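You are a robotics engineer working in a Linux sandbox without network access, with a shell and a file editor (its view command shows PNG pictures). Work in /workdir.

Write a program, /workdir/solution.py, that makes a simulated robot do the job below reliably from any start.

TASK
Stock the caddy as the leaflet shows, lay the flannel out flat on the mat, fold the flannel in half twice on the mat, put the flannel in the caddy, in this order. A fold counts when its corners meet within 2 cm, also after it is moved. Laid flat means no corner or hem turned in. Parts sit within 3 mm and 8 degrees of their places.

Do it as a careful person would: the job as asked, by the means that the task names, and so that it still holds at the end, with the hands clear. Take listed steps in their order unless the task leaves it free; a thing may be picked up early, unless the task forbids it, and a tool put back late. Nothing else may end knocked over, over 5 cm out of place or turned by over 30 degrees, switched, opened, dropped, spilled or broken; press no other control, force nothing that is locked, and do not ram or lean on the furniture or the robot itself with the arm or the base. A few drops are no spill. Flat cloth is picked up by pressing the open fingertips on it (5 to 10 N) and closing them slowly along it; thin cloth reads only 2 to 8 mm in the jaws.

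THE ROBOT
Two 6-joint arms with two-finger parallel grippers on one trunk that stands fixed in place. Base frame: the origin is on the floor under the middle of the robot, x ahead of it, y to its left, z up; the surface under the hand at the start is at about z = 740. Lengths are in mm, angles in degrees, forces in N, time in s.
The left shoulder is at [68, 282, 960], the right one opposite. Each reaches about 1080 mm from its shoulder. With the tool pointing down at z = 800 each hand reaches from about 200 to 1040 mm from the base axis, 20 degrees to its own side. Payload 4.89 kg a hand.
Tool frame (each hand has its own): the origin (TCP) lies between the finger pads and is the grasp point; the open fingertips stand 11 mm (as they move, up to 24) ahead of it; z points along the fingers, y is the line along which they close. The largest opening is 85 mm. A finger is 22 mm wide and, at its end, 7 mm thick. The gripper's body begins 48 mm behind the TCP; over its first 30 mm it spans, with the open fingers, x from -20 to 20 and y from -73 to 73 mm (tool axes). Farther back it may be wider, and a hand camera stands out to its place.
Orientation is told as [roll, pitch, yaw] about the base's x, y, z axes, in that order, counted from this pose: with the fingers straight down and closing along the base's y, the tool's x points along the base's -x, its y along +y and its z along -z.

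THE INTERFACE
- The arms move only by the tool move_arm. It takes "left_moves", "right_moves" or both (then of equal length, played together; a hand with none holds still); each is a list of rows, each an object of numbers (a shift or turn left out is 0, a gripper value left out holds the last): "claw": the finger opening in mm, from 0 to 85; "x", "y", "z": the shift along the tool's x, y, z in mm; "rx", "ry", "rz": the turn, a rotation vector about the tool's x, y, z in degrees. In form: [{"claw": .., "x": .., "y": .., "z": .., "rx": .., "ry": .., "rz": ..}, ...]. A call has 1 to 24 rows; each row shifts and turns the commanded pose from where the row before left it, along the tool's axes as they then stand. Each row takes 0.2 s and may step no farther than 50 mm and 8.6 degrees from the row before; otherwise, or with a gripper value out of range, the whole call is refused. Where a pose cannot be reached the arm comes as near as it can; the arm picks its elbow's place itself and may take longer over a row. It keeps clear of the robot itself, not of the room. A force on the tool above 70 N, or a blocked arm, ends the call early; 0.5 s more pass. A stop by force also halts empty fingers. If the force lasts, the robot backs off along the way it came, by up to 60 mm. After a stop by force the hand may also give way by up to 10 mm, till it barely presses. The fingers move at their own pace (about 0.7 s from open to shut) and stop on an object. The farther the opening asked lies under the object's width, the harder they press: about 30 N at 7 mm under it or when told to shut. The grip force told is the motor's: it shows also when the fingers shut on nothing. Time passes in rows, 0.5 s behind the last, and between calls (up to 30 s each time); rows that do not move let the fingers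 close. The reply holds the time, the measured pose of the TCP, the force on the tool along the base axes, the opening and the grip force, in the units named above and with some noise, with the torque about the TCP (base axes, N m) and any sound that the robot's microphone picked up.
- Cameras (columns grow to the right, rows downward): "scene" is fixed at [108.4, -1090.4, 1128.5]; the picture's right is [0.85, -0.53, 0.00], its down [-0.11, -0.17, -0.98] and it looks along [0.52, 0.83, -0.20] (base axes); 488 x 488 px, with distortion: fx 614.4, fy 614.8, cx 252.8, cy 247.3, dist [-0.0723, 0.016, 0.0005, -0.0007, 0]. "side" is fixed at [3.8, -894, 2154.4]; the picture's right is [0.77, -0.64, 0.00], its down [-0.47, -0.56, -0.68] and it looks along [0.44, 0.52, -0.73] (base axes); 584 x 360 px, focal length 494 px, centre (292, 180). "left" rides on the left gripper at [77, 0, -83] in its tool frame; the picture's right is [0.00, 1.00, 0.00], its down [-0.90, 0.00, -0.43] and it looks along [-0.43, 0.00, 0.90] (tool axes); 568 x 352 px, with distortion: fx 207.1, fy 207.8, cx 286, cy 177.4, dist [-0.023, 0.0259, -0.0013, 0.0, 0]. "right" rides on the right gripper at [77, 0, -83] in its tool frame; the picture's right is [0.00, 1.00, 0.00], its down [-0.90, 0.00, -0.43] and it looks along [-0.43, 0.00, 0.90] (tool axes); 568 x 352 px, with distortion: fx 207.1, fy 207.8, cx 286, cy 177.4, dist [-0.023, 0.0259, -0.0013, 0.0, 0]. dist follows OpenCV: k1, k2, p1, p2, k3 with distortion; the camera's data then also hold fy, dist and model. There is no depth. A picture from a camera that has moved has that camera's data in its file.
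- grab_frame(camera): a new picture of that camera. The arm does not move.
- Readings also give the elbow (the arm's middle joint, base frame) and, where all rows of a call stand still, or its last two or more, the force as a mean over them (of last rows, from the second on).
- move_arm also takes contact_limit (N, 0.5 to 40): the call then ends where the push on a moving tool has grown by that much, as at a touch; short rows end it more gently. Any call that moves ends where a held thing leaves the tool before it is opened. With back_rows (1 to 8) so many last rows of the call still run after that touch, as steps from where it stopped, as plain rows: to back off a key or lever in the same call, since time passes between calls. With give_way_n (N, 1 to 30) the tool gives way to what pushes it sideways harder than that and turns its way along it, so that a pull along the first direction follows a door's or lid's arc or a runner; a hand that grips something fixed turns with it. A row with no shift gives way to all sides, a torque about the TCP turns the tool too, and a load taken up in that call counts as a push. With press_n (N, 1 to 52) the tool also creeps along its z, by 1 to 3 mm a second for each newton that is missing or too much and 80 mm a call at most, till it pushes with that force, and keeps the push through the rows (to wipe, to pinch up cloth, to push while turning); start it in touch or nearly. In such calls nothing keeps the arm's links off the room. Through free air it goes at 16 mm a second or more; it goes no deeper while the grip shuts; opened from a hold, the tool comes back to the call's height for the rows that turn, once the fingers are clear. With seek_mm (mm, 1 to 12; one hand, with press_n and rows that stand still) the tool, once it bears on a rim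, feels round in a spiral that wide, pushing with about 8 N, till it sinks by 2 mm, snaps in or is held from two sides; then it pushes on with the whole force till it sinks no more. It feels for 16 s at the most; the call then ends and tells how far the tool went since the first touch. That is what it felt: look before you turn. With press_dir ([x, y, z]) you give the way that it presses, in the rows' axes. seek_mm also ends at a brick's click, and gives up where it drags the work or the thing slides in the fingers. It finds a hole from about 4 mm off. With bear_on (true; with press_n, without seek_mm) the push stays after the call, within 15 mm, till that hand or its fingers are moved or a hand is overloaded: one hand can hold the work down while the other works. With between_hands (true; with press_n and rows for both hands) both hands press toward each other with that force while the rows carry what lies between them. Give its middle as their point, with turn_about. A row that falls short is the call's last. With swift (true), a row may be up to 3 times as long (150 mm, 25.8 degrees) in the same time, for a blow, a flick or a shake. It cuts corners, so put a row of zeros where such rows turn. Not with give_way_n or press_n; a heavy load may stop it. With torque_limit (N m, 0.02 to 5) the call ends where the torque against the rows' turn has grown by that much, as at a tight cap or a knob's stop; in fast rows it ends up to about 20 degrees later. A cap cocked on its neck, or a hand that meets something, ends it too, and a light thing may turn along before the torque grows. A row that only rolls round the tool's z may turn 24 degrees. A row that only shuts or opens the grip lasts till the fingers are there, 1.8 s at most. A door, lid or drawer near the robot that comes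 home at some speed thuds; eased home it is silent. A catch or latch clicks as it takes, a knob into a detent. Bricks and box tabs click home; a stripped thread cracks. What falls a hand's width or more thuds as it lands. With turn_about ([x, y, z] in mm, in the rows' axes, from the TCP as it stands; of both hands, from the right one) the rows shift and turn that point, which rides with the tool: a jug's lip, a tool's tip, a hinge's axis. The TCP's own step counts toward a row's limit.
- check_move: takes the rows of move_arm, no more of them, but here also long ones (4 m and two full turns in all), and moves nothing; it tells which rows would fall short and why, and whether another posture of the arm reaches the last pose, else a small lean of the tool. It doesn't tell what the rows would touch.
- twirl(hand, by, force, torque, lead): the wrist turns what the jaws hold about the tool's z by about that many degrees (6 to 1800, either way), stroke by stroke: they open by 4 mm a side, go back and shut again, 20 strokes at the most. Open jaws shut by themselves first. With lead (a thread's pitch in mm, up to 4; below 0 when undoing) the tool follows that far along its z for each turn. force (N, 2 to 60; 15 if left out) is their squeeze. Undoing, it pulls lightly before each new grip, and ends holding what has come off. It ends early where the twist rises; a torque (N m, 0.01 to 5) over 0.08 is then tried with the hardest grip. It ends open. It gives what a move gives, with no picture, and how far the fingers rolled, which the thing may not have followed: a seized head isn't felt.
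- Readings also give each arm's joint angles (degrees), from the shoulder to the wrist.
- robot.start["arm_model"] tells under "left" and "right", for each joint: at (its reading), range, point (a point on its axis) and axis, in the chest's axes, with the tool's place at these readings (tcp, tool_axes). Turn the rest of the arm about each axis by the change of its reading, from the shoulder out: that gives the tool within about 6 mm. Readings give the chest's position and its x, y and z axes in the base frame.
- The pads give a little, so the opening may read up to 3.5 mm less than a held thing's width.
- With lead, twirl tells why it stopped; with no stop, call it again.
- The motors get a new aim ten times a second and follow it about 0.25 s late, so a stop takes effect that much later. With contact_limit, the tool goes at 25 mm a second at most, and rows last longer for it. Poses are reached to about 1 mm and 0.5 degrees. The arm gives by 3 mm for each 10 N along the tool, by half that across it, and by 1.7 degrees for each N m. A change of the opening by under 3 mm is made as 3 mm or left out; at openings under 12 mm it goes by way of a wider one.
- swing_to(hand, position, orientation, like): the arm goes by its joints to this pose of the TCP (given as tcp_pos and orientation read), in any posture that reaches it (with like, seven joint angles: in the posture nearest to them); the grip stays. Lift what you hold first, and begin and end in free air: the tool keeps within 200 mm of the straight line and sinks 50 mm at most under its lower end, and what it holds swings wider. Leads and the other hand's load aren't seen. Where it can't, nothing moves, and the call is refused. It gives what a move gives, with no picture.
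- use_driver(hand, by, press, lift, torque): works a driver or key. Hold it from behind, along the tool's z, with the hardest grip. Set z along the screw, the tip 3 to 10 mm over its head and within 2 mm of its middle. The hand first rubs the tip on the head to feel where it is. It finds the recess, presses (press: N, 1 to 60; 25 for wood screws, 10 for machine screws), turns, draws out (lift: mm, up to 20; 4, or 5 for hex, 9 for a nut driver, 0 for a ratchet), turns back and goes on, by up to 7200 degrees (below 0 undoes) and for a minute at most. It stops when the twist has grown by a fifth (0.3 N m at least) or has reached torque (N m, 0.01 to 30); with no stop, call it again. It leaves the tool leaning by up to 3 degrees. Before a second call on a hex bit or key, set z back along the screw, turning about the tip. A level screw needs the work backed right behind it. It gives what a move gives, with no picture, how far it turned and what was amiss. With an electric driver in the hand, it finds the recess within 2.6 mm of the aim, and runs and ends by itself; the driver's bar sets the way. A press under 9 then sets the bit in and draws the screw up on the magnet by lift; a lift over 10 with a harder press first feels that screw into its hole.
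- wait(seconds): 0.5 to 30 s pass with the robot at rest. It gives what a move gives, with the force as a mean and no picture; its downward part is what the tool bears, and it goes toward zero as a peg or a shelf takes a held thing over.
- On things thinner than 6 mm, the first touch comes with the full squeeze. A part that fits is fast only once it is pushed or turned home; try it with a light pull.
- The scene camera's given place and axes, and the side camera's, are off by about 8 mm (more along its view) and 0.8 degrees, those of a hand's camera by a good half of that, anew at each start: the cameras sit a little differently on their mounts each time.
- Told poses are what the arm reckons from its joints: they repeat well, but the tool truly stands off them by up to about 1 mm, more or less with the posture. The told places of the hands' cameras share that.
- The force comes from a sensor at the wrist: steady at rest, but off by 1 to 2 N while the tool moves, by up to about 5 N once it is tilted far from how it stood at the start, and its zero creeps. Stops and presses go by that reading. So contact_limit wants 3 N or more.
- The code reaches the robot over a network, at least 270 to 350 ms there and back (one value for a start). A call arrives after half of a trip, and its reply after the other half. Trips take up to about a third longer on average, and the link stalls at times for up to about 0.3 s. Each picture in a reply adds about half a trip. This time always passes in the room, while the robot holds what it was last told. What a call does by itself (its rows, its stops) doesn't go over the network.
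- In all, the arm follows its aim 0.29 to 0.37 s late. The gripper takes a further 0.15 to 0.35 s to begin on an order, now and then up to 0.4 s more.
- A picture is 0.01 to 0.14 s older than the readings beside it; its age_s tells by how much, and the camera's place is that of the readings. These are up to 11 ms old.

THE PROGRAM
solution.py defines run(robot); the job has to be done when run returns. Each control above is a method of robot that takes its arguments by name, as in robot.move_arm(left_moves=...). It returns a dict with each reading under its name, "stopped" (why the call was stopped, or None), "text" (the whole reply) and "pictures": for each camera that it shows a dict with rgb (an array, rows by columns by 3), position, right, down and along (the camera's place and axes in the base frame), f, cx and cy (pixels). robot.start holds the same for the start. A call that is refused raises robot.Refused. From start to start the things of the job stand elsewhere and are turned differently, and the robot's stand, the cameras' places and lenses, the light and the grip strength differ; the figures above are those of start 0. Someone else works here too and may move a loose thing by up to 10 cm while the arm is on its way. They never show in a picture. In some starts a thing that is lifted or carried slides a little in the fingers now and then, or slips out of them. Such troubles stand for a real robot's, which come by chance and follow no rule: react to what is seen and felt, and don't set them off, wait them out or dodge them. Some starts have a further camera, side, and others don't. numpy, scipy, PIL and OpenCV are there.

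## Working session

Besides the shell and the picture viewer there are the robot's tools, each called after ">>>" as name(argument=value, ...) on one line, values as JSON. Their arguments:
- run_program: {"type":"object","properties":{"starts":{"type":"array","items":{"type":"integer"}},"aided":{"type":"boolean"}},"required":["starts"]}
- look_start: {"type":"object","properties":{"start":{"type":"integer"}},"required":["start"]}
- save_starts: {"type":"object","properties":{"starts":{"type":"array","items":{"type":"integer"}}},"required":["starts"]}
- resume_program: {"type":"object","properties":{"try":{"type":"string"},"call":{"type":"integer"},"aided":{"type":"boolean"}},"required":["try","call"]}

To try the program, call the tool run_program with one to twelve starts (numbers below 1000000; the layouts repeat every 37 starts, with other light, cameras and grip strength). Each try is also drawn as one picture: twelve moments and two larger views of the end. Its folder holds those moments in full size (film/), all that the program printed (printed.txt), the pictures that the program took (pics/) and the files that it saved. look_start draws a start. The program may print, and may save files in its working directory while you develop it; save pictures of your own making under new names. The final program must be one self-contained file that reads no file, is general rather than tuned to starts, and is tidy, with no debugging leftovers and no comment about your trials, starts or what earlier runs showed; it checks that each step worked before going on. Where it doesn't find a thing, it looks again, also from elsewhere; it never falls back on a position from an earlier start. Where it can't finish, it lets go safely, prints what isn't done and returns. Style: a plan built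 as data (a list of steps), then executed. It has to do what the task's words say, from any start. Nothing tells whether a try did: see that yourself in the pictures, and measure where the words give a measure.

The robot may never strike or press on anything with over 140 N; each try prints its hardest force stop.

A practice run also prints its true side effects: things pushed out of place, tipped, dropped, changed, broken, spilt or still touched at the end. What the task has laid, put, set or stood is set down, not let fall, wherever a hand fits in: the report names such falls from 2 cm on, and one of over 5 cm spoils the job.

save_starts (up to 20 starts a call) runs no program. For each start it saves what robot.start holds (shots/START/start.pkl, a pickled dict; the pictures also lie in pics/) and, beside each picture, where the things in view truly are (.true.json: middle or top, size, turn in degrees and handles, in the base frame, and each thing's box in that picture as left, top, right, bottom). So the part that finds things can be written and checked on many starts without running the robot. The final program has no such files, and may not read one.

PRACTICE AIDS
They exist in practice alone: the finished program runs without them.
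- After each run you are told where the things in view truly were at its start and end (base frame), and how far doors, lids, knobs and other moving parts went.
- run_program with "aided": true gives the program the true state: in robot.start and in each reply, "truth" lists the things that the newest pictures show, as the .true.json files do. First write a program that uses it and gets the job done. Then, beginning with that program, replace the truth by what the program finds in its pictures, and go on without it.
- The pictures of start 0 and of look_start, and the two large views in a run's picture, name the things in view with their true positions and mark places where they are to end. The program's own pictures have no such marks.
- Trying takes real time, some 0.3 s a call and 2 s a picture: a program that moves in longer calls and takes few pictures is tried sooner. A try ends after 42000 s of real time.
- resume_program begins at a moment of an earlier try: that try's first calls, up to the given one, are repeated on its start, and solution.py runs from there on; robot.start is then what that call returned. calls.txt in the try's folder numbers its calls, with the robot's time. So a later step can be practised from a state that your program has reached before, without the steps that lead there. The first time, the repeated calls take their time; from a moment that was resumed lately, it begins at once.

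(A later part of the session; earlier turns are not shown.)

```bash
cd /workdir && cat src/e_stock.py
```

```text
# ---------------------------------------------------------------- planning grasps

JAW_PLAY, RELEASE_PLAY = 12.0, 4.0
TILTS = (0, 8, 16, 24, 32, 45, 58, 90)
REGRASP_SPOT = (-50.0, 0.0)


class Hold(NamedTuple):
    """How a hand holds a part: the tool's frame in the part's frame, and the width between the pads."""
    hand: str
    grip: np.ndarray
    width: float

    def pose(self, part_frame):
        return pose_of(part_frame @ self.grip)


class Goal(NamedTuple):
    """Where a part is to be set down: a spot of the caddy, the level of its foot, its stance and the rim it has to pass."""
    spot: tuple
    level: float
    stance: int
    rim: float

    def place(self, bench):
        return bench.in_caddy(self.spot) + [0, 0, -90 * (self.stance > 0)]


@lru_cache
def hand_points(width, play):
    """Points on the outside of the gripper and its camera, in the tool's frame."""
    tip, inner = tip_ahead(width), (width + play) / 2
    profile = ((0, 7, 11), (6, 10, 7), (11, 13.5, 7), (20, 7, 11), (25, 13.5, 7), (38, 15, 14), (48, 22, 14))
    points = [(x, y, tip - back) for back, thick, half in profile for x in (-half, 0, half) for y in (inner, inner + thick)]
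    points += [(x, y, z) for x in (-20, 0, 20) for y in np.linspace(0, 52 + inner / 2, 6) for z in (-48, -78)]
    points += [(x, y, -110) for x, y in 45 * heading(np.arange(0, 181, 30)).T]
    points += [(84 + x, y, -90 + z) for x, z in 26 * heading(np.arange(0, 360, 45)).T for y in (0, 20)]
    return np.vstack([points, np.array(points) * [1, -1, 1]])


def clearance(points, blocks):
    return min([points[:, 2].min() - TABLE] + [np.maximum(block.gap(points), points[:, 2] - block.top).min() for block in blocks])


def grips(kind):
    """The ways to grip a part, apart from its symmetry: merit, the tool's frame in the part's, width."""
    for tilt, sign, side in itertools.product(TILTS, (1, -1), range(2 - kind.round)):
        for depth in ((19.0, 14.0, 9.0) if tilt < 90 else (kind.size[2] / 2,)) * (tilt > 0 or sign > 0):
            axes, width = turn_matrix("z", 90 * side) @ lean_matrix((sign * tilt, 0)) @ TOOL_DOWN, kind.size[1 - side]
            past_axis = 6.0 * (kind.round or tilt == 90) * at_height(axes[:2, 2], 0)
            tips = (kind.size[2] / 2 - depth) * UP + past_axis
            yield 0.6 * min(depth, 19), frame(tips - tip_ahead(width) * axes[:, 2], axes), width


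def symmetries(kind):
    """The turns after which a part looks the same, but for the pot's label."""
    flips = (0,) if kind is POT else (0, 180)
    spins = np.arange(0, 360, 10 if kind.round else 180)
    return [frame(np.zeros(3), turn_matrix("z", spin) @ turn_matrix("x", flip)) for flip in flips for spin in spins]


def pose_merit(hand, tool, width, play, blocks):
    """How good it is to have the tool there; minus infinity if it cannot be."""
    if abs(tool[2, 1]) > 0.05 or tool[2, 2] > -0.5:
        return -np.inf
    q = pose_of(tool)
    postures = [Posture(hand, shifted(q, rise * UP)) for rise in (0, 100)]
    if abs(q[5]) > 135 or postures[0].wrist[0] > 950 or not all(posture.fine(12) for posture in postures):
        return -np.inf
    room, tilt = clearance(np.vstack([carried(tool, hand_points(width, play)), postures[0].underside()]), blocks), norm(q[3:5])
    if room < -1.5:
        return -np.inf
    return 3 * min(room, 6) + 0.2 * min(room, 20) - 15 * (room < 0) - abs(q[5]) / 45 - 0.1 * tilt - (tilt / 18) ** 2


def plan_carry(bench, part, goal):
    """The best hold that suits both the part's place and the goal, and the part's frame at the goal in the caddy's frame."""
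    blocks = bench.blocks(part) + [Block(bench.caddy, CADDY_SIZE, TRAY_FLOOR), Block(bench.mat, MAT_SIZE, MAT_TOP)]
    end, turns = part.kind.frame(goal.place(bench), goal.level, goal.stance), symmetries(part.kind)
    label_turned = (1 - np.eye(len(turns))) * 12 * (part.kind is POT and part.stance == 0)
    best = (-np.inf, None)
    for (bonus, grip, width), hand in itertools.product(grips(part.kind), HANDS[::-1]):
        puts = [bonus + pose_merit(hand, end @ turn @ grip, width, RELEASE_PLAY, blocks) for turn in turns]
        if max(puts) + 22 > best[0]:
            merits = np.add.outer([pose_merit(hand, part.frame @ turn @ grip, width, JAW_PLAY, blocks) for turn in turns], puts) - label_turned
            if merits.max() > best[0]:
                pick, put = (turns[k] for k in np.unravel_index(merits.argmax(), merits.shape))
                best = (merits.max(), (Hold(hand, pick @ grip, width), np.linalg.inv(level_frame(bench.caddy)) @ end @ put @ pick.T))
    return best[1]


def plan_route(bench, part):
    """The next goal of a part, with its plan: the seat, or else the tray, from where a new hold brings it further."""
    goals = [Goal(part.seat, part.kind.seat_level, 0, PIN_TOP if part.kind is DRUM else RACK_TOP),
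             Goal(REGRASP_SPOT, TRAY_FLOOR, 0, TRAY_FLOOR)]
    if part.stance:
        goals.append(Goal(REGRASP_SPOT, TRAY_FLOOR, part.stance, TRAY_FLOOR))
    for goal in goals:
        plan = plan_carry(bench, part, goal)
        if plan:
            return goal, *plan
    raise Failed(f"no hold brings the {part.kind.name} to its seat")


def cruise_height(bench, part, hold, start, end):
    """The least height of the TCP at which hand and part pass clear of everything between the two poses."""
    points = np.vstack([hand_points(hold.width, 0.0), carried(np.linalg.inv(hold.grip), part.kind.shape()[:, :3])])
    way = [start + share * (end - start) for share in np.linspace(0, 1, 25)]
    swept, blocks = np.vstack([at_height(q, 0) + points @ tool_axes(q).T for q in way]), bench.blocks(part)
    tops = np.max([np.where(block.gap(swept) < 12, block.top, TRAY_FLOOR) for block in blocks], axis=0)
    return max((tops - swept[:, 2]).max() + 12, end[2])


# ---------------------------------------------------------------- stocking

PARKED = {"left": pose((640, 480, 1000)), "right": pose((640, -420, 1000))}
SURVEY_MIDDLES = {"left": (730.0, 250.0), "right": (730.0, -170.0)}
SURVEY_STATIONS = (((0, 0, 1000), 0, (0, 0)), ((20, -90, 960), 55, (0, 18)), ((110, -30, 940), 100, (8, 0)), ((-70, 0, 930), 0, (32, 0)),
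                   ((20, 90, 960), -55, (0, -18)), ((110, 30, 940), -100, (8, 0)), ((60, 0, 960), 0, (-15, 0)))
PART_RANGE = ((830.0, -150.0), (290.0, 480.0))
SAFE_FOOT = TABLE + 85
PECKS = ((0, 0), (1.8, 0), (-1.8, 0), (0, 1.5), (0, -1.5), (0, 0), (3.6, 0), (-3.6, 0), (1.8, 1.5), (-1.8, -1.5),
         (1.8, -1.5), (-1.8, 1.5), (5.4, 0), (-5.4, 0))


class Mishap(Exception):
    """A part is not where it was thought to be."""


class Stocker:
    """Finds the things on the table and puts the parts into the caddy."""

    def __init__(self, rig, bench):
        self.rig, self.bench = rig, bench

    def tour(self, offset=(0.0, 0.0)):
        """Pictures of the table from all round."""
        views = []
        self.rig.move({hand: [at_least(self.rig.aim[hand], 930)] for hand in HANDS}, claw=dict.fromkeys(HANDS, 85))
        for point, yaw, lean in SURVEY_STATIONS:
            self.rig.move({hand: [pose(at_height(np.add(SURVEY_MIDDLES[hand], offset), 0) + point, yaw, lean)] for hand in HANDS})
            views += [self.rig.look(hand) for hand in HANDS]
        return views

    def survey(self):
        """Calibrate the cameras, and find mat, caddy and parts."""
        rig, bench = self.rig, self.bench
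        for offset in ((0, 0), (-40, 70), (-40, -70)):
            views = self.tour(offset)
            fingers = [FingerView([view for view in views if view.hand == hand]) for hand in HANDS]
            places = [footprint(views, size) for size in (MAT_SIZE, CADDY_SIZE)]
            found = all(place is not None for place in places) and calibrate(views, fingers, *places)
            if found:
                rig.mounts, bench.mat, bench.caddy = found
                rig.eyes = {view.hand: view.told for view in fingers}
                for view in views:
                    view.mount(rig.mounts[view.hand])
                bench.learn_table(views)
                bench.read_rack(views)
                for part in bench.parts:
                    bench.search(part, views, *PART_RANGE)
                return
        raise Failed("the mat and the caddy were not found")

    def make_room(self, hand):
        """Park the other hand."""
        other = HANDS[1 - HANDS.index(hand)]
        if norm(self.rig.aim[other] - PARKED[other]) > 10:
            self.rig.move({other: [at_least(self.rig.aim[other], 930), PARKED[other]]})

    def look_round(self, spot):
        """Three pictures of a spot of the table, from different sides."""
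        hand, views = "right" if spot[1] < 60 else "left", []
        self.make_room(hand)
        for yaw in (-60.0, 0.0, 60.0):
            q = leant_to_reach(hand, at_height(spot[:2] - 50 * heading(yaw), 920), yaw)
            self.rig.move({hand: [at_least(self.rig.aim[hand], 900), q]}, claw={hand: 85})
            views.append(self.rig.look(hand))
        return views

    def find_caddy(self, views):
        """Bring the caddy's place up to date, also if it has been moved."""
        bench = self.bench
        if not bench.refit_caddy(views, bench.part_blocks(None)):
            views = self.tour()
            place = footprint(views, CADDY_SIZE)
            if place is None or not bench.refit_caddy(views, [], place):
                raise Failed("the caddy was not found")

    def find_part(self, part):
        """Look for a part that is not where it was: first round that place, then all over the table."""
        last, part.place, part.seated = part.place, None, False
        if last is not None and self.bench.search(part, self.look_round(last), last, (170, 170)):
            return
        views = self.tour()
        self.find_caddy(views)
        if not self.bench.search(part, views, *PART_RANGE):
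            raise Failed(f"the {part.kind.name} was not found")

    def holds(self, hold):
        return -4.5 < self.rig.opening(hold.hand) - hold.width < 2.5

    def release(self, hand, opening):
        self.rig.grip({hand: [opening]})
        self.rig.move({hand: [shifted(self.rig.aim[hand], 12 * UP), at_least(self.rig.aim[hand], 870)]})

    def pick(self, part, hold):
        """Take the part; returns the hold as the camera measures it."""
        rig, bench, hand, views = self.rig, self.bench, hold.hand, []
        self.make_room(hand)
        for rise, least in ((95, 880), (42, 838)):
            seen, over = part.place, at_least(shifted(hold.pose(part.frame), rise * UP), least)
            rig.move({hand: [over] if views else [at_least(rig.aim[hand], least), over]}, claw={hand: 85})
            views.append(rig.look(hand))
            if not bench.refit(part, views) or norm(part.place[:2] - seen[:2]) > 8:
                raise Mishap
        q = hold.pose(part.frame)
        rig.grip({hand: [hold.width + JAW_PLAY]})
        rig.move({hand: [shifted(q, min(27.0, part.block.top - part.level) * UP)]})
        blocked = rig.move({hand: [q]}, contact_limit=5.0)
        if not blocked:
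            rig.grip({hand: [0]})
        if blocked or not self.holds(hold):
            self.release(hand, hold.width + JAW_PLAY)
            raise Mishap
        miss = np.linalg.inv(part.frame @ hold.grip) @ rig.tool(hand)
        rig.look(hand)  #D
        log("   miss", miss[:3, 3].round(2).tolist(), np.degrees(miss[0, 2]))  #D
        return hold._replace(grip=hold.grip @ frame(miss[:3, 3] * [1, 0, 1], turn_matrix("y", np.degrees(miss[0, 2]))))

    def carry(self, part, hold, path, **options):
        """Move the held part, and make sure that it is still there."""
        self.rig.move({hold.hand: path}, **options)
        if not self.holds(hold):
            part.place = self.rig.aim[hold.hand][:3].copy()
            self.release(hold.hand, hold.width + JAW_PLAY)
            raise Mishap

    def put_back(self, part, hold):
        """Set the held part down where it came from."""
        home = hold.pose(part.frame)
        height = home[2] + SAFE_FOOT - part.level
        self.carry(part, hold, [at_least(self.rig.aim[hold.hand], height), at_least(home, height), shifted(home, 15 * UP)])
        self.carry(part, hold, [shifted(home, -3 * UP)], contact_limit=4.0)
        self.release(hold.hand, hold.width + JAW_PLAY)

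    def put(self, part, hold, goal, end):
        """Carry the held part to the goal, where its frame in the caddy's is to be end, and set it down."""
        rig, bench, hand = self.rig, self.bench, hold.hand

        def aim(rise, ahead=0.0, aside=0.0):
            q = hold.pose(level_frame(bench.caddy) @ end)
            return shifted(q, at_height(ahead * heading(q[5]) + aside * heading(q[5] + 90), rise))

        def sees_caddy(near=None):
            view = rig.look(hand)
            blocks = bench.part_blocks(part) + [part.kind.block_round(view.tool @ np.linalg.inv(hold.grip))]
            return bench.refit_caddy([view], blocks, near=near)

        def short():
            return rig.pose(hand)[2] - aim(0)[2]

        entry = goal.rim - goal.level + 9
        height = cruise_height(bench, part, hold, rig.aim[hand], aim(entry))
        self.carry(part, hold, [at_least(rig.aim[hand], height), at_least(aim(0), height)], step=40)
        if not sees_caddy():
            log("CADDY LOST")  #D
            self.put_back(part, hold)
            self.find_caddy(self.tour())
            raise Mishap
        self.carry(part, hold, [at_least(aim(0), height), aim(entry)], step=30)
        for count, offset in enumerate(PECKS):
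            if count % 5 == 0:
                sees_caddy(goal.spot)
            over = aim(max(entry, short()), *offset)
            self.carry(part, hold, [over, aim(-3, *offset)], contact_limit=4.0)
            log("SHORT", short(), offset, rig.force(hand), rig.reading[hand + "_wrist_torque"])  #D
            if 2 < short() < 17:
                self.carry(part, hold, [aim(-3, *offset)], contact_limit=8.0)
                log("SHORT+", short())  #D
            if short() < 10:
                break
            self.carry(part, hold, [shifted(rig.aim[hand], 5 * UP)])
        else:
            self.put_back(part, hold)
            raise Mishap
        rig.look(hand)  #D
        self.release(hand, hold.width + RELEASE_PLAY)
        part.place, part.level, part.stance, part.seated = goal.place(bench), goal.level, goal.stance, goal.spot == part.seat
        rig.grip({hand: [85]})
        if not self.rests(part, [rig.look(hand)]) and not self.rests(part, self.look_round(part.place)):
            log("NOT SEEN")  #D
            raise Mishap

    def rests(self, part, views):
        """Whether the pictures show the part where it was set down."""
        bench = self.bench
        bench.refit_caddy(views, bench.part_blocks(None))
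        quality, place, _ = bench.match(part, views, part.place, part.stance)
        log("check", quality, (place - part.place)[:2])  #D
        return quality > 0.55 and norm((place - part.place)[:2]) < (3 if part.seated else 8)

    def stock(self, index):
        """Seat one part."""
        part = self.bench.parts[index]
        lost = part.place is None
        for attempt in range(8):
            if lost:
                self.find_part(part)
            goal, hold, end = plan_route(self.bench, part)
            log("STOCK", part.kind.name, part.place, part.stance, goal, hold.hand, hold.pose(part.frame), hold.pose(level_frame(self.bench.caddy) @ end))  #D
            try:
                self.put(part, self.pick(part, hold), goal, end)
                lost = False
            except Mishap:
                print("mishap", part.kind.name, self.rig.reading["t"])  #D
                lost = True
            if part.seated:
                return
        raise Failed(f"the {part.kind.name} could not be seated")
```

```bash
cd /workdir && cat src/d_bench.py
```

```text
# ---------------------------------------------------------------- the things

TABLE = 740.0
MAT_SIZE, MAT_TOP = (376.0, 396.0), TABLE + 2
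CADDY_SIZE, WALL_TOP, RACK_TOP, PIN_TOP = (300.0, 236.0), TABLE + 31, TABLE + 27.7, TABLE + 48
TRAY_MIDDLE, TRAY_FLOOR, SOCKET_FLOOR = (-32.0, 0.0), TABLE + 6, TABLE + 8
SLOTS = [(118.0, 94.0), (118.0, 58.0), (118.0, 22.0)]
PINS = [(118.0, -14.0), (118.0, -48.0)]
RECESS = (118.0, -90.0)
WOOD = (0.32, -0.43)
TABS = [(u + end, v) for u, v in SLOTS for end in (-22.5, 22.5)]


def caddy_shape(spacing):
    tray = prism(rectangle((-32, 0), (236, 236), 0.2), TABLE, WALL_TOP, spacing)
    rack = prism(rectangle((118, 0), (64, 236), 0.2), TABLE, RACK_TOP, spacing)
    return np.vstack([tray[tray[:, 0] < 80], rack[rack[:, 0] > 92]])


MAT_SHAPE = prism(rectangle((0, 0), MAT_SIZE, 6), TABLE, MAT_TOP, 20)
CADDY_SHAPE = caddy_shape(14)
RACK_SHAPE = np.vstack([caddy_shape(6), marking(circle(38.4) + RECESS, RACK_TOP)]
                       + [marking(rectangle(tab, (7, 22), 0.2), RACK_TOP) for tab in TABS])
STANCES = (np.eye(3), turn_matrix("y", 90), turn_matrix("z", 90) @ turn_matrix("x", 90))
LABEL_HALF, LID, BEVEL = 73.0, 10.0, 0.25


class Kind(NamedTuple):
    """A sort of part. Its frame lies in its middle, with z upward when it stands; its tone is relative to the table's."""
    name: str
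    size: tuple
    tone: tuple
    seat_level: float

    @property
    def round(self):
        return self.size[0] == self.size[1]

    @property
    def core(self):
        """The stretch of its axis that has the tone."""
        return (self.size[2] / 2 - LID if self is POT else -self.size[2] / 2), self.size[2] / 2

    def extent(self, stance):
        return np.abs(STANCES[stance] @ self.size)

    def frame(self, place, level, stance=0):
        return level_frame(place, level + self.extent(stance)[2] / 2) @ frame(np.zeros(3), STANCES[stance])

    def block_round(self, own):
        """The upright box round a part that has this frame."""
        yaw = bearing(own[:, np.argmin(np.abs(own[2, :3]))])
        size = np.abs(turn_matrix("z", -yaw) @ own[:3, :3]) @ self.size
        return Block(at_height(own[:, 3], yaw), size[:2], own[2, 3] + size[2] / 2, 1.0, own[2, 3] - size[2] / 2)

    @lru_cache
    def shape(self):
        outline = circle(self.size[0]) if self.round else rectangle((0, 0), self.size[:2], 1.5)
        shape = prism(outline, *self.core, 4.5, crease=True)
        if self is POT:
            seam = shape[:, 8] == -1
            shape[seam, 6:9], shape[seam, 12] = shape[seam, 9:12], True
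            body = prism(0.98 * outline, -self.size[2] / 2, self.core[0], 4.5)
            shape = np.vstack([shape, body[body[:, 8] != 1]])
        shape[:, :3] -= BEVEL * np.abs(shape[:, 8:9]) * (shape[:, 6:9] + shape[:, 9:12])
        return shape


STICKS = (Kind("red stick", (30.0, 20.0, 62.0), (0.87, -0.24, -0.47), SOCKET_FLOOR),
          Kind("green stick", (30.0, 20.0, 62.0), (-0.21, -0.55, 0.15), SOCKET_FLOOR),
          Kind("white stick", (30.0, 20.0, 62.0), (0.18, -0.16, 0.65), SOCKET_FLOOR))
DRUM = Kind("felt drum", (26.0, 26.0, 28.0), (0.21, -0.29, 0.54), RACK_TOP)
POT = Kind("polish pot", (36.0, 36.0, 48.0), (0.18, -0.16, -0.55), SOCKET_FLOOR)


class Part:
    """A part: its kind, its seat in the caddy's frame, and where and how it was last seen at rest."""

    def __init__(self, kind, seat):
        self.kind, self.seat, self.seated = kind, seat, False
        self.place, self.level, self.stance = None, TABLE, 0

    @property
    def frame(self):
        return self.kind.frame(self.place, self.level, self.stance)

    @property
    def block(self):
        size = self.kind.extent(self.stance)
        rounding = size[0] / 2 if self.kind.round and self.stance == 0 else 0.0
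        return Block(self.place, size[:2] - 2 * rounding, self.level + size[2], rounding)


# ---------------------------------------------------------------- seeing the things

def likeness(tones, wanted, shade=0.0):
    """How like the wanted tone the tones are (0 to 1); they may be darker by the shade."""
    misses = tones - wanted
    misses[..., 2] -= np.clip(misses[..., 2], -shade, 0)
    return np.exp(-0.5 * ((misses / (np.array([0.06, 0.06, 0.25]) + 0.12 * np.abs(wanted))) ** 2).sum(axis=-1))


def grid(middle, half, cell, z):
    x, y = np.meshgrid(*[c + np.arange(-h, h + 1e-6, cell) for c, h in zip(middle[:2], half)], indexing="ij")
    return np.dstack([x, y, np.full_like(x, z)])


def layers(views, images, points, blocks=()):
    """What each view's image shows at a two-dimensional array of points; NaN where it does not see them."""
    return np.array([np.where(in_sight(view, points, blocks), view.sample(image, points), np.nan) for view, image in zip(views, images)])


def mean_seen(values, axis=None):
    return np.nansum(values, axis=axis) / (np.isfinite(values).sum(axis=axis) + 0.3)


def contrast(image, inner, outer):
    return cv2.filter2D(image, -1, inner / inner.sum() - outer / outer.sum(), borderType=cv2.BORDER_REPLICATE)


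def bare_table(view):
    """The silhouette of all that hides the blue table top."""
    points, blue = grid((800, 50), (200, 550), 8.0, TABLE), view.tones[..., 1] - view.tones[..., 0]
    level = np.percentile(view.sample(blue, points)[view.shows(points)], 92)
    return Silhouette(view, (blue - level + 0.3) / 0.18)


def footprint(views, size):
    """The rough place of a rectangle of this size that hides the table top; None if there is none."""
    points = grid((850, 100), (380, 700), 4.0, TABLE)
    bare = np.sort(np.nan_to_num(layers(views, [bare_table(view).outside for view in views], points)), axis=0)[-2]
    best = (0.5, None)
    for yaw in np.arange(-30.0, 31.0, 2.0):
        gap = Block(np.array([0, 0, yaw]), size, 0).gap(grid((0, 0), (280, 280), 4.0, 0))
        score = contrast(bare, np.abs(gap - 9) < 7, np.abs(gap + 9) < 7)
        if score.max() > best[0]:
            best = (score.max(), at_height(points.reshape(-1, 3)[score.argmax()], yaw))
    log("footprint", *best)  #D
    return best[1]


def calibrate(views, fingers, mat, caddy):
    """How both cameras sit on their mounts, and the exact places of mat and caddy; None if the pictures do not fit."""
    plain = [bare_table(view) for view in views]
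    pads = [(view, view.pads(), np.eye(4)) for view in fingers]

    def sights(values, pictures):
        for view in pictures + fingers:
            view.mount(values[:12].reshape(2, 6)[HANDS.index(view.hand)])
        things = (MAT_SHAPE, level_frame(values[12:15])), (CADDY_SHAPE, level_frame(values[15:]))
        return [(view, *thing) for view in pictures for thing in things]

    spread = [4, 4, 6, 0.5, 0.5, 0.5] * 2 + [10, 10, 3] * 2
    values, _ = fit(lambda trial: sights(trial, plain), np.r_[np.zeros(12), mat, caddy], spread, (20, 12, 6))
    values, _ = fit(lambda trial: sights(trial, views), values, spread, (4, 3))
    values, quality = fit(lambda trial: sights(trial, views) + pads, values, spread, (6, 4, 2.5, 2))
    log("calibration", quality, np.round(values, 2).tolist())  #D
    return (dict(zip(HANDS, values[:12].reshape(2, 6))), values[12:15], values[15:]) if quality > 0.75 else None


class Bench:
    """What is known of the things on the table."""

    def __init__(self):
        self.mat = self.caddy = None
        self.table_tones = {}
        self.parts = []

    def colours(self, view):
        return view.tones - self.table_tones[view.hand]

    def in_caddy(self, spot):
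        return at_height(placed(spot, self.caddy), self.caddy[2])

    def level(self, points):
        """The height of the surface under the points."""
        gaps = [Block(place, size, 0).gap(points) for place, size in ((self.caddy, CADDY_SIZE), (self.mat, MAT_SIZE))]
        return np.select([gaps[0] < 0, gaps[1] < 0], [TRAY_FLOOR, MAT_TOP], TABLE)

    def caddy_blocks(self):
        walls = [((u, 0), (9, 236)) for u in (-145.5, 81.5)] + [((-32, v), (236, 9)) for v in (-113.5, 113.5)]
        return [Block(self.in_caddy((118, 0)), (64, 236), RACK_TOP)] + [Block(self.in_caddy(spot), size, WALL_TOP) for spot, size in walls]

    def part_blocks(self, without):
        return [part.block for part in self.parts if part is not without and part.place is not None]

    def blocks(self, without):
        """What stands in the way of this part."""
        pins = [Block(self.in_caddy(pin), (0, 0), PIN_TOP, 3) for pin in PINS if pin != without.seat]
        return self.caddy_blocks() + pins + self.part_blocks(without)

    def learn_table(self, views):
        points = grid(self.caddy, (160, 500), 6.0, TABLE)
        for hand in HANDS:
            seen = np.vstack([view.sample(view.tones, points)[view.shows(points)] for view in views if view.hand == hand])
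            blue = seen[:, 1] - seen[:, 0]
            self.table_tones[hand] = np.median(seen[blue > np.percentile(blue, 95) - 0.2], axis=0)

    def read_rack(self, views):
        """List the parts in the leaflet's order, each stick with the slot that is marked in its colour."""
        points = np.insert(placed(TABS, self.caddy), 2, RACK_TOP, axis=1).reshape(3, 2, 3)
        marks = np.column_stack([np.nanmedian(layers(views, [self.colours(view)[..., k] for view in views], points), axis=(0, 2)) for k in (0, 1)])
        slots, kinds = optimize.linear_sum_assignment(norm(marks[:, None] - np.array([kind.tone[:2] for kind in STICKS])))
        self.parts = [Part(STICKS[kind], SLOTS[slot]) for slot, kind in zip(slots, kinds)] + [Part(DRUM, pin) for pin in PINS] + [Part(POT, RECESS)]

    def refit_caddy(self, views, blocks, guess=None, near=None):
        """Fit the caddy where it was last seen, or at the guess; with near, only by its edges round that spot of it."""
        place = self.caddy if guess is None else guess
        shape = RACK_SHAPE if near is None else RACK_SHAPE[norm(RACK_SHAPE[:, :2] - near) < 105]
        woods = [Silhouette(view, (norm(self.colours(view)[..., :2] - WOOD) - 0.1) / 0.16) for view in views]
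        for pictures, spread, searches in ((woods, (6, 6, 2), (14, 8, 4)), (views, (2, 2, 0.5), (2.5, 2))):
            p0, q0 = place, locals().get("quality")  #D
            place, quality = fit(lambda trial: [(view, shape, level_frame(trial)) for view in pictures], place, spread, searches, blocks)
        log("caddy", q0, quality, np.round(place, 2).tolist(), (p0 - self.caddy)[:2], (place - p0)[:2])  #D
        if quality > 0.5:
            self.caddy = place
            for part in self.parts:
                if part.seated:
                    part.place = self.in_caddy(part.seat)
        return quality > 0.5

    def match(self, part, views, place, stance, search=5):
        """Fit the part near the place: how well outline and colour agree (0 to 1), the place and the level."""
        kind, blocks = part.kind, self.blocks(part)
        level = part.level if part.seated else float(self.level(place))
        spread = (6, 6, 1e-3 if kind.round and stance == 0 else 30)
        place, quality = fit(lambda trial: [(view, kind.shape(), kind.frame(trial, level, stance)) for view in views],
                             place, spread, (search, 3, 2), blocks)
        inside = [(x, y, kind.core[1] - z) for x in (-7, 7) for y in (-6, 6) for z in (2, 0.3 * np.ptp(kind.core))]
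        points = carried(kind.frame(place, level, stance), [inside])
        colour = mean_seen(layers(views, [likeness(self.colours(view), kind.tone, 0.6) for view in views], points, blocks))
        log("   match", kind.name, stance, quality, colour, np.round(place, 1).tolist())  #D
        return quality * (colour > 0.3), place, level

    def refit(self, part, views):
        """Bring the part's place up to date; False if it is not seen there."""
        quality, place, _ = self.match(part, views, part.place, part.stance)
        if quality > 0.55:
            part.place = place
        return quality > 0.55

    def read_label(self, pot, views):
        """Turn the standing pot's frame so that its label faces along -x."""
        angles = np.arange(0.0, 360.0, 2.0)
        rim = np.insert(heading(angles).T, 2, 0, axis=1)
        points = pot.frame[:3, 3] + rim * pot.kind.size[0] / 2 + np.array([-3.0, 3.0, 9.0])[:, None, None] * UP
        white = layers(views, [likeness(self.colours(view), STICKS[2].tone, 0.7) for view in views], points, self.blocks(pot))
        toward = np.array([view.position for view in views])[:, None, None] - points
        weights = np.clip((toward * rim).sum(axis=-1) / norm(toward) - 0.15, 0, 1) / norm(toward) ** 2
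        votes = np.nansum(weights * (np.minimum(white, 0.6) - 0.3), axis=(0, 1))
        scores = (np.abs(wrap(angles[:, None] - angles)) < LABEL_HALF) @ votes
        pot.place[2] = wrap(bearing(heading(angles) @ np.exp((scores - scores.max()) / np.abs(votes).max())) + 180)
        log("   label", pot.place[2])  #D

    def candidates(self, part, views, points, stance):
        """The places among the points where the part's colour fills the room that it would take up, best first."""
        kind, size, solid = part.kind, part.kind.extent(stance), [Block(self.caddy, CADDY_SIZE, RACK_TOP)]
        if stance == 0:
            heights = size[2] / 2 + np.linspace(max(kind.core[0] + 2, 10 - size[2] / 2), kind.core[1] - 2, 2 + 2 * (size[2] > 50))
        else:
            heights, size = size[2] * np.array([0.4, 0.8]), np.array([np.ptp(kind.core), size[1]])
        level, images = self.level(points), [likeness(self.colours(view), kind.tone, 0.6) for view in views]
        filled = np.mean([mean_seen(layers(views, images, points + (level + z)[..., None] * UP, self.caddy_blocks()[:1]), 0) for z in heights], axis=0)
        bare = layers(views, [likeness(self.colours(view), np.zeros(3), 0.8) for view in views], points + TABLE * UP, solid)
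        free = np.maximum(np.nan_to_num(bare).max(axis=0), 0.6 * (level > TABLE))
        taken = np.any([block.gap(points) < 6 for block in self.caddy_blocks() + self.part_blocks(part)], axis=0)
        found, round_about = [], kind.round and stance == 0
        for yaw in np.arange(0.0, 1.0 if round_about else 180.0, 22.5):
            shape = Block(np.array([0, 0, yaw]), *(((0, 0), 0, size[0] / 2) if round_about else (size[:2], 0)))
            gap = shape.gap(grid((0, 0), (51, 51), 3.0, 0))
            ring = np.abs(gap - 11) < 5
            score = contrast(filled, gap < 0, ring) * np.clip(cv2.filter2D(free, -1, ring / ring.sum()) / 0.3 - 0.8, 0, 1) * ~taken
            peaks = (score == ndimage.maximum_filter(score, 11)) & (score > 0.12)
            found += [(value, at_height(point, yaw)) for value, point in zip(score[peaks], points[peaks])]
        best = []
        for value, place in sorted(found, key=lambda item: -item[0]):
            if all(norm((place - other)[:2]) > 20 for other in best) and len(best) < 3:
                best.append(place)
                log("   candidate", kind.name, stance, value, place)  #D
        return best

    def search(self, part, views, middle, half):
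        """Look for the part, standing or lying, in this stretch of the table; False if it is not there."""
        kind, points, best = part.kind, grid(middle, half, 3.0, 0.0), (0.55,)
        for stance in range(2 if kind.round else 3):
            for spot in self.candidates(part, views, points, stance):
                middle = at_height(spot, TABLE + 25)
                nearest = sorted(views, key=lambda view: norm(view.position - middle) + 1e3 * (not view.shows(middle)))[:4]
                turns = (0, 180) if stance and kind is POT else (0,) if kind.round or stance else (0, 45, 90, 135)
                for yaw in spot[2] + np.array(turns):
                    guess = at_height(spot[:2] - np.mean(kind.core) * heading(yaw) * (stance > 0), yaw)
                    best = max(best, (*self.match(part, nearest, guess, stance), stance), key=lambda result: result[0])
                if best[0] > 0.8:
                    break
            if best[0] > 0.8:
                break
        if len(best) > 1:
            _, part.place, part.level, part.stance = best
            if kind is POT and part.stance == 0:
                self.read_label(part, views)
        return len(best) > 1
```

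```bash
cd /workdir && cat src/b_fit.py src/c_see.py dev/exp4.py dev/lib.py dev/build.sh dev/lg.sh dev/pm.py
```

```text
# ---------------------------------------------------------------- fitting shapes to pictures
# A shape is an array with a row for each point on its edges: the point, the edge's direction, the normals of the two
# faces that meet there, and whether the edge shows also when both of them face the camera.

def edge(start, end, spacing, first, second, crease=False):
    along = np.subtract(end, start)
    count = int(round(norm(along) / spacing))
    points = start + np.outer((np.arange(count) + 0.5) / max(count, 1), along)
    return np.column_stack([points, np.tile([*unit(along), *first, *second, crease], (count, 1))])


def prism(corners, bottom, top, spacing, crease=False):
    """The upright prism over a polygon that runs anticlockwise."""
    ends = np.roll(corners, -1, axis=0)
    normals = [at_height(-across(unit(b - a)), 0) for a, b in zip(corners, ends)]
    edges = []
    for k, (a, b) in enumerate(zip(corners, ends)):
        edges += [edge(at_height(a, top), at_height(b, top), spacing, UP, normals[k], crease),
                  edge(at_height(a, bottom), at_height(b, bottom), spacing, -UP, normals[k]),
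                  edge(at_height(a, bottom), at_height(a, top), 1.5 * spacing, normals[k - 1], normals[k])]
    return np.vstack(edges)


def rectangle(middle, size, chamfer):
    x, y = np.array(size) / 2
    return middle + np.array([(x, chamfer - y), (x, y - chamfer), (x - chamfer, y), (chamfer - x, y),
                              (-x, y - chamfer), (-x, chamfer - y), (chamfer - x, -y), (x - chamfer, -y)])


def circle(diameter):
    return 0.503 * diameter * heading(np.arange(0, 360, 15)).T


def marking(corners, z):
    """The border of a patch, or of a hole, in a level surface."""
    shape = prism(corners, z - 1, z, 4.0, crease=True)
    shape[:, 9:12] *= -1
    return shape[shape[:, 8] == 1]


def placed(points, place):
    """Plane points given in a thing's own frame, in the base frame."""
    return place[:2] + np.asarray(points, float) @ np.array([heading(place[2]), heading(place[2] + 90)])


class Block(NamedTuple):
    """The room that a thing takes up: an upright box, grown sideways by the rounding."""
    place: np.ndarray
    size: tuple
    top: float
    rounding: float = 0.0
    bottom: float = 0.0

    def local(self, points):
        return (points[..., :2] - self.place[:2]) @ np.array([heading(self.place[2]), heading(self.place[2] + 90)]).T

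    def gap(self, points):
        """How far the points lie outside its footprint (negative inside)."""
        beyond = np.abs(self.local(points)) - np.array(self.size) / 2
        return norm(np.maximum(beyond, 0)) + np.minimum(beyond.max(axis=-1), 0) - self.rounding

    def hides(self, eye, points):
        half = np.array(self.size) / 2 + self.rounding
        start = np.concatenate([self.local(points), points[..., 2:]], axis=-1)
        ray = at_height(self.local(eye), eye[2]) - start + 1e-6
        low, high = (np.array([*-half, self.bottom]) - start) / ray, (np.array([*half, self.top - 0.5]) - start) / ray
        return np.maximum(np.minimum(low, high).max(axis=-1), 0) < np.maximum(low, high).min(axis=-1)


def in_sight(view, points, blocks):
    shown = view.shows(points)
    for block in blocks:
        shown &= ~block.hides(view.position, points)
    return shown


def visible_edges(view, shape, own, blocks):
    """The part of a shape, which stands in the frame own, that shows as edges in this view."""
    toward = carried(np.linalg.inv(own), view.position) - shape[:, :3]
    first, second = ((toward * shape[:, k:k + 3]).sum(axis=1) > 0 for k in (6, 9))
    shape = shape[(first != second) | (first & (shape[:, 12] > 0))]
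    return shape[in_sight(view, carried(own, shape[:, :3]), blocks)]


def find_edges(view, shape, own, search):
    """For each edge point: the nearby edge in the picture, the direction across it, and how clear it is (0 to 1)."""
    pixels = view.project(carried(own, shape[:, :3]))
    along, outward = (view.project(carried(own, shape[:, :3] + shape[:, k:k + 3])) - pixels for k in (3, 9))
    crossing = across(along.T).T / np.maximum(norm(along), 1e-9)[:, None]
    crossing *= np.sign((crossing * outward).sum(axis=1, keepdims=True))
    steps = np.arange(-search - 1, search + 1.1, 0.5)
    strength = view.edge_strength((pixels[:, None] + steps[:, None] * crossing[:, None]).astype(np.float32))
    best = np.clip(np.argmax(strength * np.exp(-0.5 * (steps / search) ** 2), axis=1), 1, len(steps) - 2)
    before, peak, after = (strength[np.arange(len(best)), best + k] for k in (-1, 0, 1))
    offset = steps[best] + 0.5 * np.clip(0.5 * (after - before) / np.maximum(2 * peak - before - after, 1e-6), -1, 1)
    return pixels + offset[:, None] * crossing, crossing, np.clip(peak - 0.6, 0, 1) * (np.abs(offset) < search)


def fit(sights, start, spread, searches, blocks=()):
    """Tune the values until the shapes lie on the pictures' edges; sights(values) lists (view, shape, frame).

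    Returns the values and the share of the visible points that met an edge."""
    values, spread = np.array(start, float), np.array(spread, float)

    def misses(trial):
        pixels = np.vstack([view.project(carried(own, shape[:, :3])) for (view, _, own), shape in zip(sights(trial), shown)])
        return np.clip(((pixels - goals) * crossings).sum(axis=1), -25, 25)

    for search in searches:
        shown = [visible_edges(*sight, blocks) for sight in sights(values)]
        marks = [find_edges(view, shape, own, search) for (view, _, own), shape in zip(sights(values), shown) if len(shape)]
        if sum(map(len, shown)) < 10:
            return values, 0.0
        goals, crossings, weights = map(np.concatenate, zip(*marks))
        values = optimize.least_squares(lambda trial: np.concatenate([weights * misses(trial), (trial - start) / spread]),
                                        values, loss="cauchy", f_scale=search / 4, x_scale=spread, max_nfev=12).x
    return values, np.mean(weights * (np.abs(misses(values)) < 1.0))


class Silhouette(View):
    """A view that tells for each pixel how surely (0 to 1) it lies outside a thing."""

    def __init__(self, view, outside):
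        self.__dict__.update(vars(view))
        self.outside = np.clip(outside, 0, 1).astype(np.float32)

    def edge_strength(self, lines):
        return np.maximum(40 * slopes(self.outside, lines), 0)


class FingerView(View):
    """The mean of a hand's pictures, in which only its fingers stay sharp; places are in the tool's frame."""

    def __init__(self, views):
        self.__dict__.update(vars(views[0]))
        self.rgb = 80 * np.log(np.mean([view.rgb for view in views], axis=0) + 20)
        eyes = np.array([np.linalg.inv(view.tool) @ view.told for view in views])
        self.told = frame(eyes[:, :3, 3].mean(axis=0), Rotation.from_matrix(eyes[:, :3, :3]).mean().as_matrix())

    def shows(self, points):
        return np.ones(len(points), bool)

    def pads(self):
        """The outline of both finger pads against the background."""
        inner, tip, half = self.opening / 2 - 0.9, tip_ahead(self.opening) - 0.3, 9.4
        lines = (((-half, inner, tip - 27), (-half, inner, tip - 4), 2.0), ((-7.5, inner, tip), (7.5, inner, tip), 1.25),
                 ((half, inner + 1, tip), (half, inner + 2, tip), 0.17))
        return np.vstack([edge(np.multiply(a, mirror), np.multiply(b, mirror), spacing, UP, -UP)
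                          for a, b, spacing in lines for mirror in ((1, 1, 1), (1, -1, 1))])


# ---------------------------------------------------------------- seeing the flannel

CLOTH = 300.0


def cloth_mask(view):
    """The pixels that show the yellow flannel."""
    rgb = cv2.GaussianBlur(view.rgb.astype(np.float32), (0, 0), 0.7)
    red, green, blue = np.moveaxis(np.log(rgb + 4), -1, 0)
    amount = (rgb[..., 0] + rgb[..., 1]) / 2 - rgb[..., 2]
    mask = ((green - blue) - 0.6 * np.abs(red - green) > 0.38) & (amount > 12)
    inner = ndimage.binary_erosion(mask, iterations=2)
    return inner | (mask & (amount > 0.45 * ndimage.maximum_filter(amount, 5)))


class Sheet:
    """A plane with a grid of 1 mm cells, onto which pictures are cast."""

    def __init__(self, middle, first, second, half):
        self.middle, self.basis, self.half = np.array(middle, float), np.array([first, second], float), half
        self.points = self.place(np.stack(np.meshgrid(*[np.arange(2 * half + 1)] * 2), -1))

    def place(self, cells):
        return self.middle + (np.asarray(cells, float) - self.half) @ self.basis

    def outline(self, cover):
        """The edge, point by point, of the largest patch where cover is above one half; None if there is none."""
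        patch = cv2.morphologyEx((cover > 0.5).astype(np.uint8), cv2.MORPH_OPEN, np.ones((3, 3)))
        contours = cv2.findContours(patch, cv2.RETR_EXTERNAL, cv2.CHAIN_APPROX_NONE)[0]
        best = max(contours, key=cv2.contourArea, default=None)
        return None if best is None or cv2.contourArea(best) < 1500 else self.place(best[:, 0])


def lying_outline(views, middle, half=320):
    """The outline of the flannel on the level plane through middle, as far as all the views agree on it."""
    sheet = Sheet(middle, (1, 0, 0), (0, 1, 0), half)
    return sheet.outline(np.min([v.sample(cloth_mask(v), sheet.points, 1.0 if len(views) > 1 else 0.0) for v in views], axis=0))


def hanging_outline(view, top):
    """The outline of the flannel that hangs from top, on the upright plane that faces the camera."""
    sideways = at_height(across(unit((top - view.position)[:2])), 0)
    sheet = Sheet(top - 230 * UP, sideways, UP, 240)
    cover = view.sample(cloth_mask(view), sheet.points)
    cover[:, :80] = cover[:, -80:] = 0
    return sheet.outline(cover), sideways


def extreme(points, direction, band=2.0):
    reach = points @ direction
    return points[reach > reach.max() - band].mean(axis=0)


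def run(robot):
    rig, bench = Rig(robot), Bench()
    stocker = Stocker(rig, bench)
    try:
        stocker.survey()
        for index in range(6):
            try:
                stocker.stock(index)
            except Failed as e:
                print("FAILED", e)
    finally:
        pickle.dump(_PICS, open("pics.pkl", "wb"))
import os,sys,pickle
sys.path.insert(0,'/workdir/dev')
from mont import mont
def load(*files):
    g={}
    cwd=os.getcwd(); os.chdir('/tmp')
    exec(compile("\n".join(open('/workdir/'+f).read() for f in files),'sol','exec'),g)
    os.chdir(cwd)
    return g
def pics(run): return pickle.load(open(f'/workdir/runs/{run}/pics.pkl','rb'))
def corners(p):
    import numpy as np
    return np.array([t for t in p['truth'] if t['name']=='flannel'][0]['own_corners'])
def view(g,p):
    r=g['Rig'].__new__(g['Rig']); r.reading=p['reading']; h=p['cam'] if p['cam'] in ('left','right') else 'left'
    v=g['View'](p,h,p['tool'] if 'tool' in p else r.tool(h),r.opening(h))
    if p.get('mount') is not None: v.mount(p['mount'])
    return v
def true(P):
    T={}
    for p in P:
        for t in p['truth'] or []: T.setdefault(t['name'],[]); (t not in T[t['name']]) and T[t['name']].append(t)
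    return T
#!/bin/bash
cd /workdir; cat "$@" > solution.py; python3 -m py_compile solution.py && date
#!/bin/bash
# compact stocking log
grep -E "STOCK|held|SHORT|off |caddy|check|NOT|LOST|ASTRAY|left the" runs/$1/log.txt | cut -c1-${2:-210}
import sys,pickle
sys.path.insert(0,'/workdir/dev')
from mont import mont
import numpy as np
from PIL import Image, ImageDraw
def show(run,idx,out='v/a.png',cols=3,sc=0.8):
    P=pickle.load(open(f'/workdir/runs/{run}/pics.pkl','rb'))
    ims=[]
    for i in idx:
        if i>=len(P): continue
        im=Image.fromarray(P[i]['rgb'])
        if P[i]['cam'] in('left','right'): im=im.rotate(180)
        ImageDraw.Draw(im).text((3,15),f"{i} {P[i]['cam']}",fill=(255,0,0))
        ims.append(np.array(im))
    mont(ims,out,cols,sc)
if __name__=='__main__':
    a=sys.argv
    idx=[]
    for t in a[2].split(','):
        if '-' in t: x,y=t.split('-'); idx+=list(range(int(x),int(y)+1))
        else: idx.append(int(t))
    show(a[1],idx,a[5] if len(a)>5 else 'v/a.png',int(a[3]) if len(a)>3 else 3,float(a[4]) if len(a)>4 else 0.8)
```

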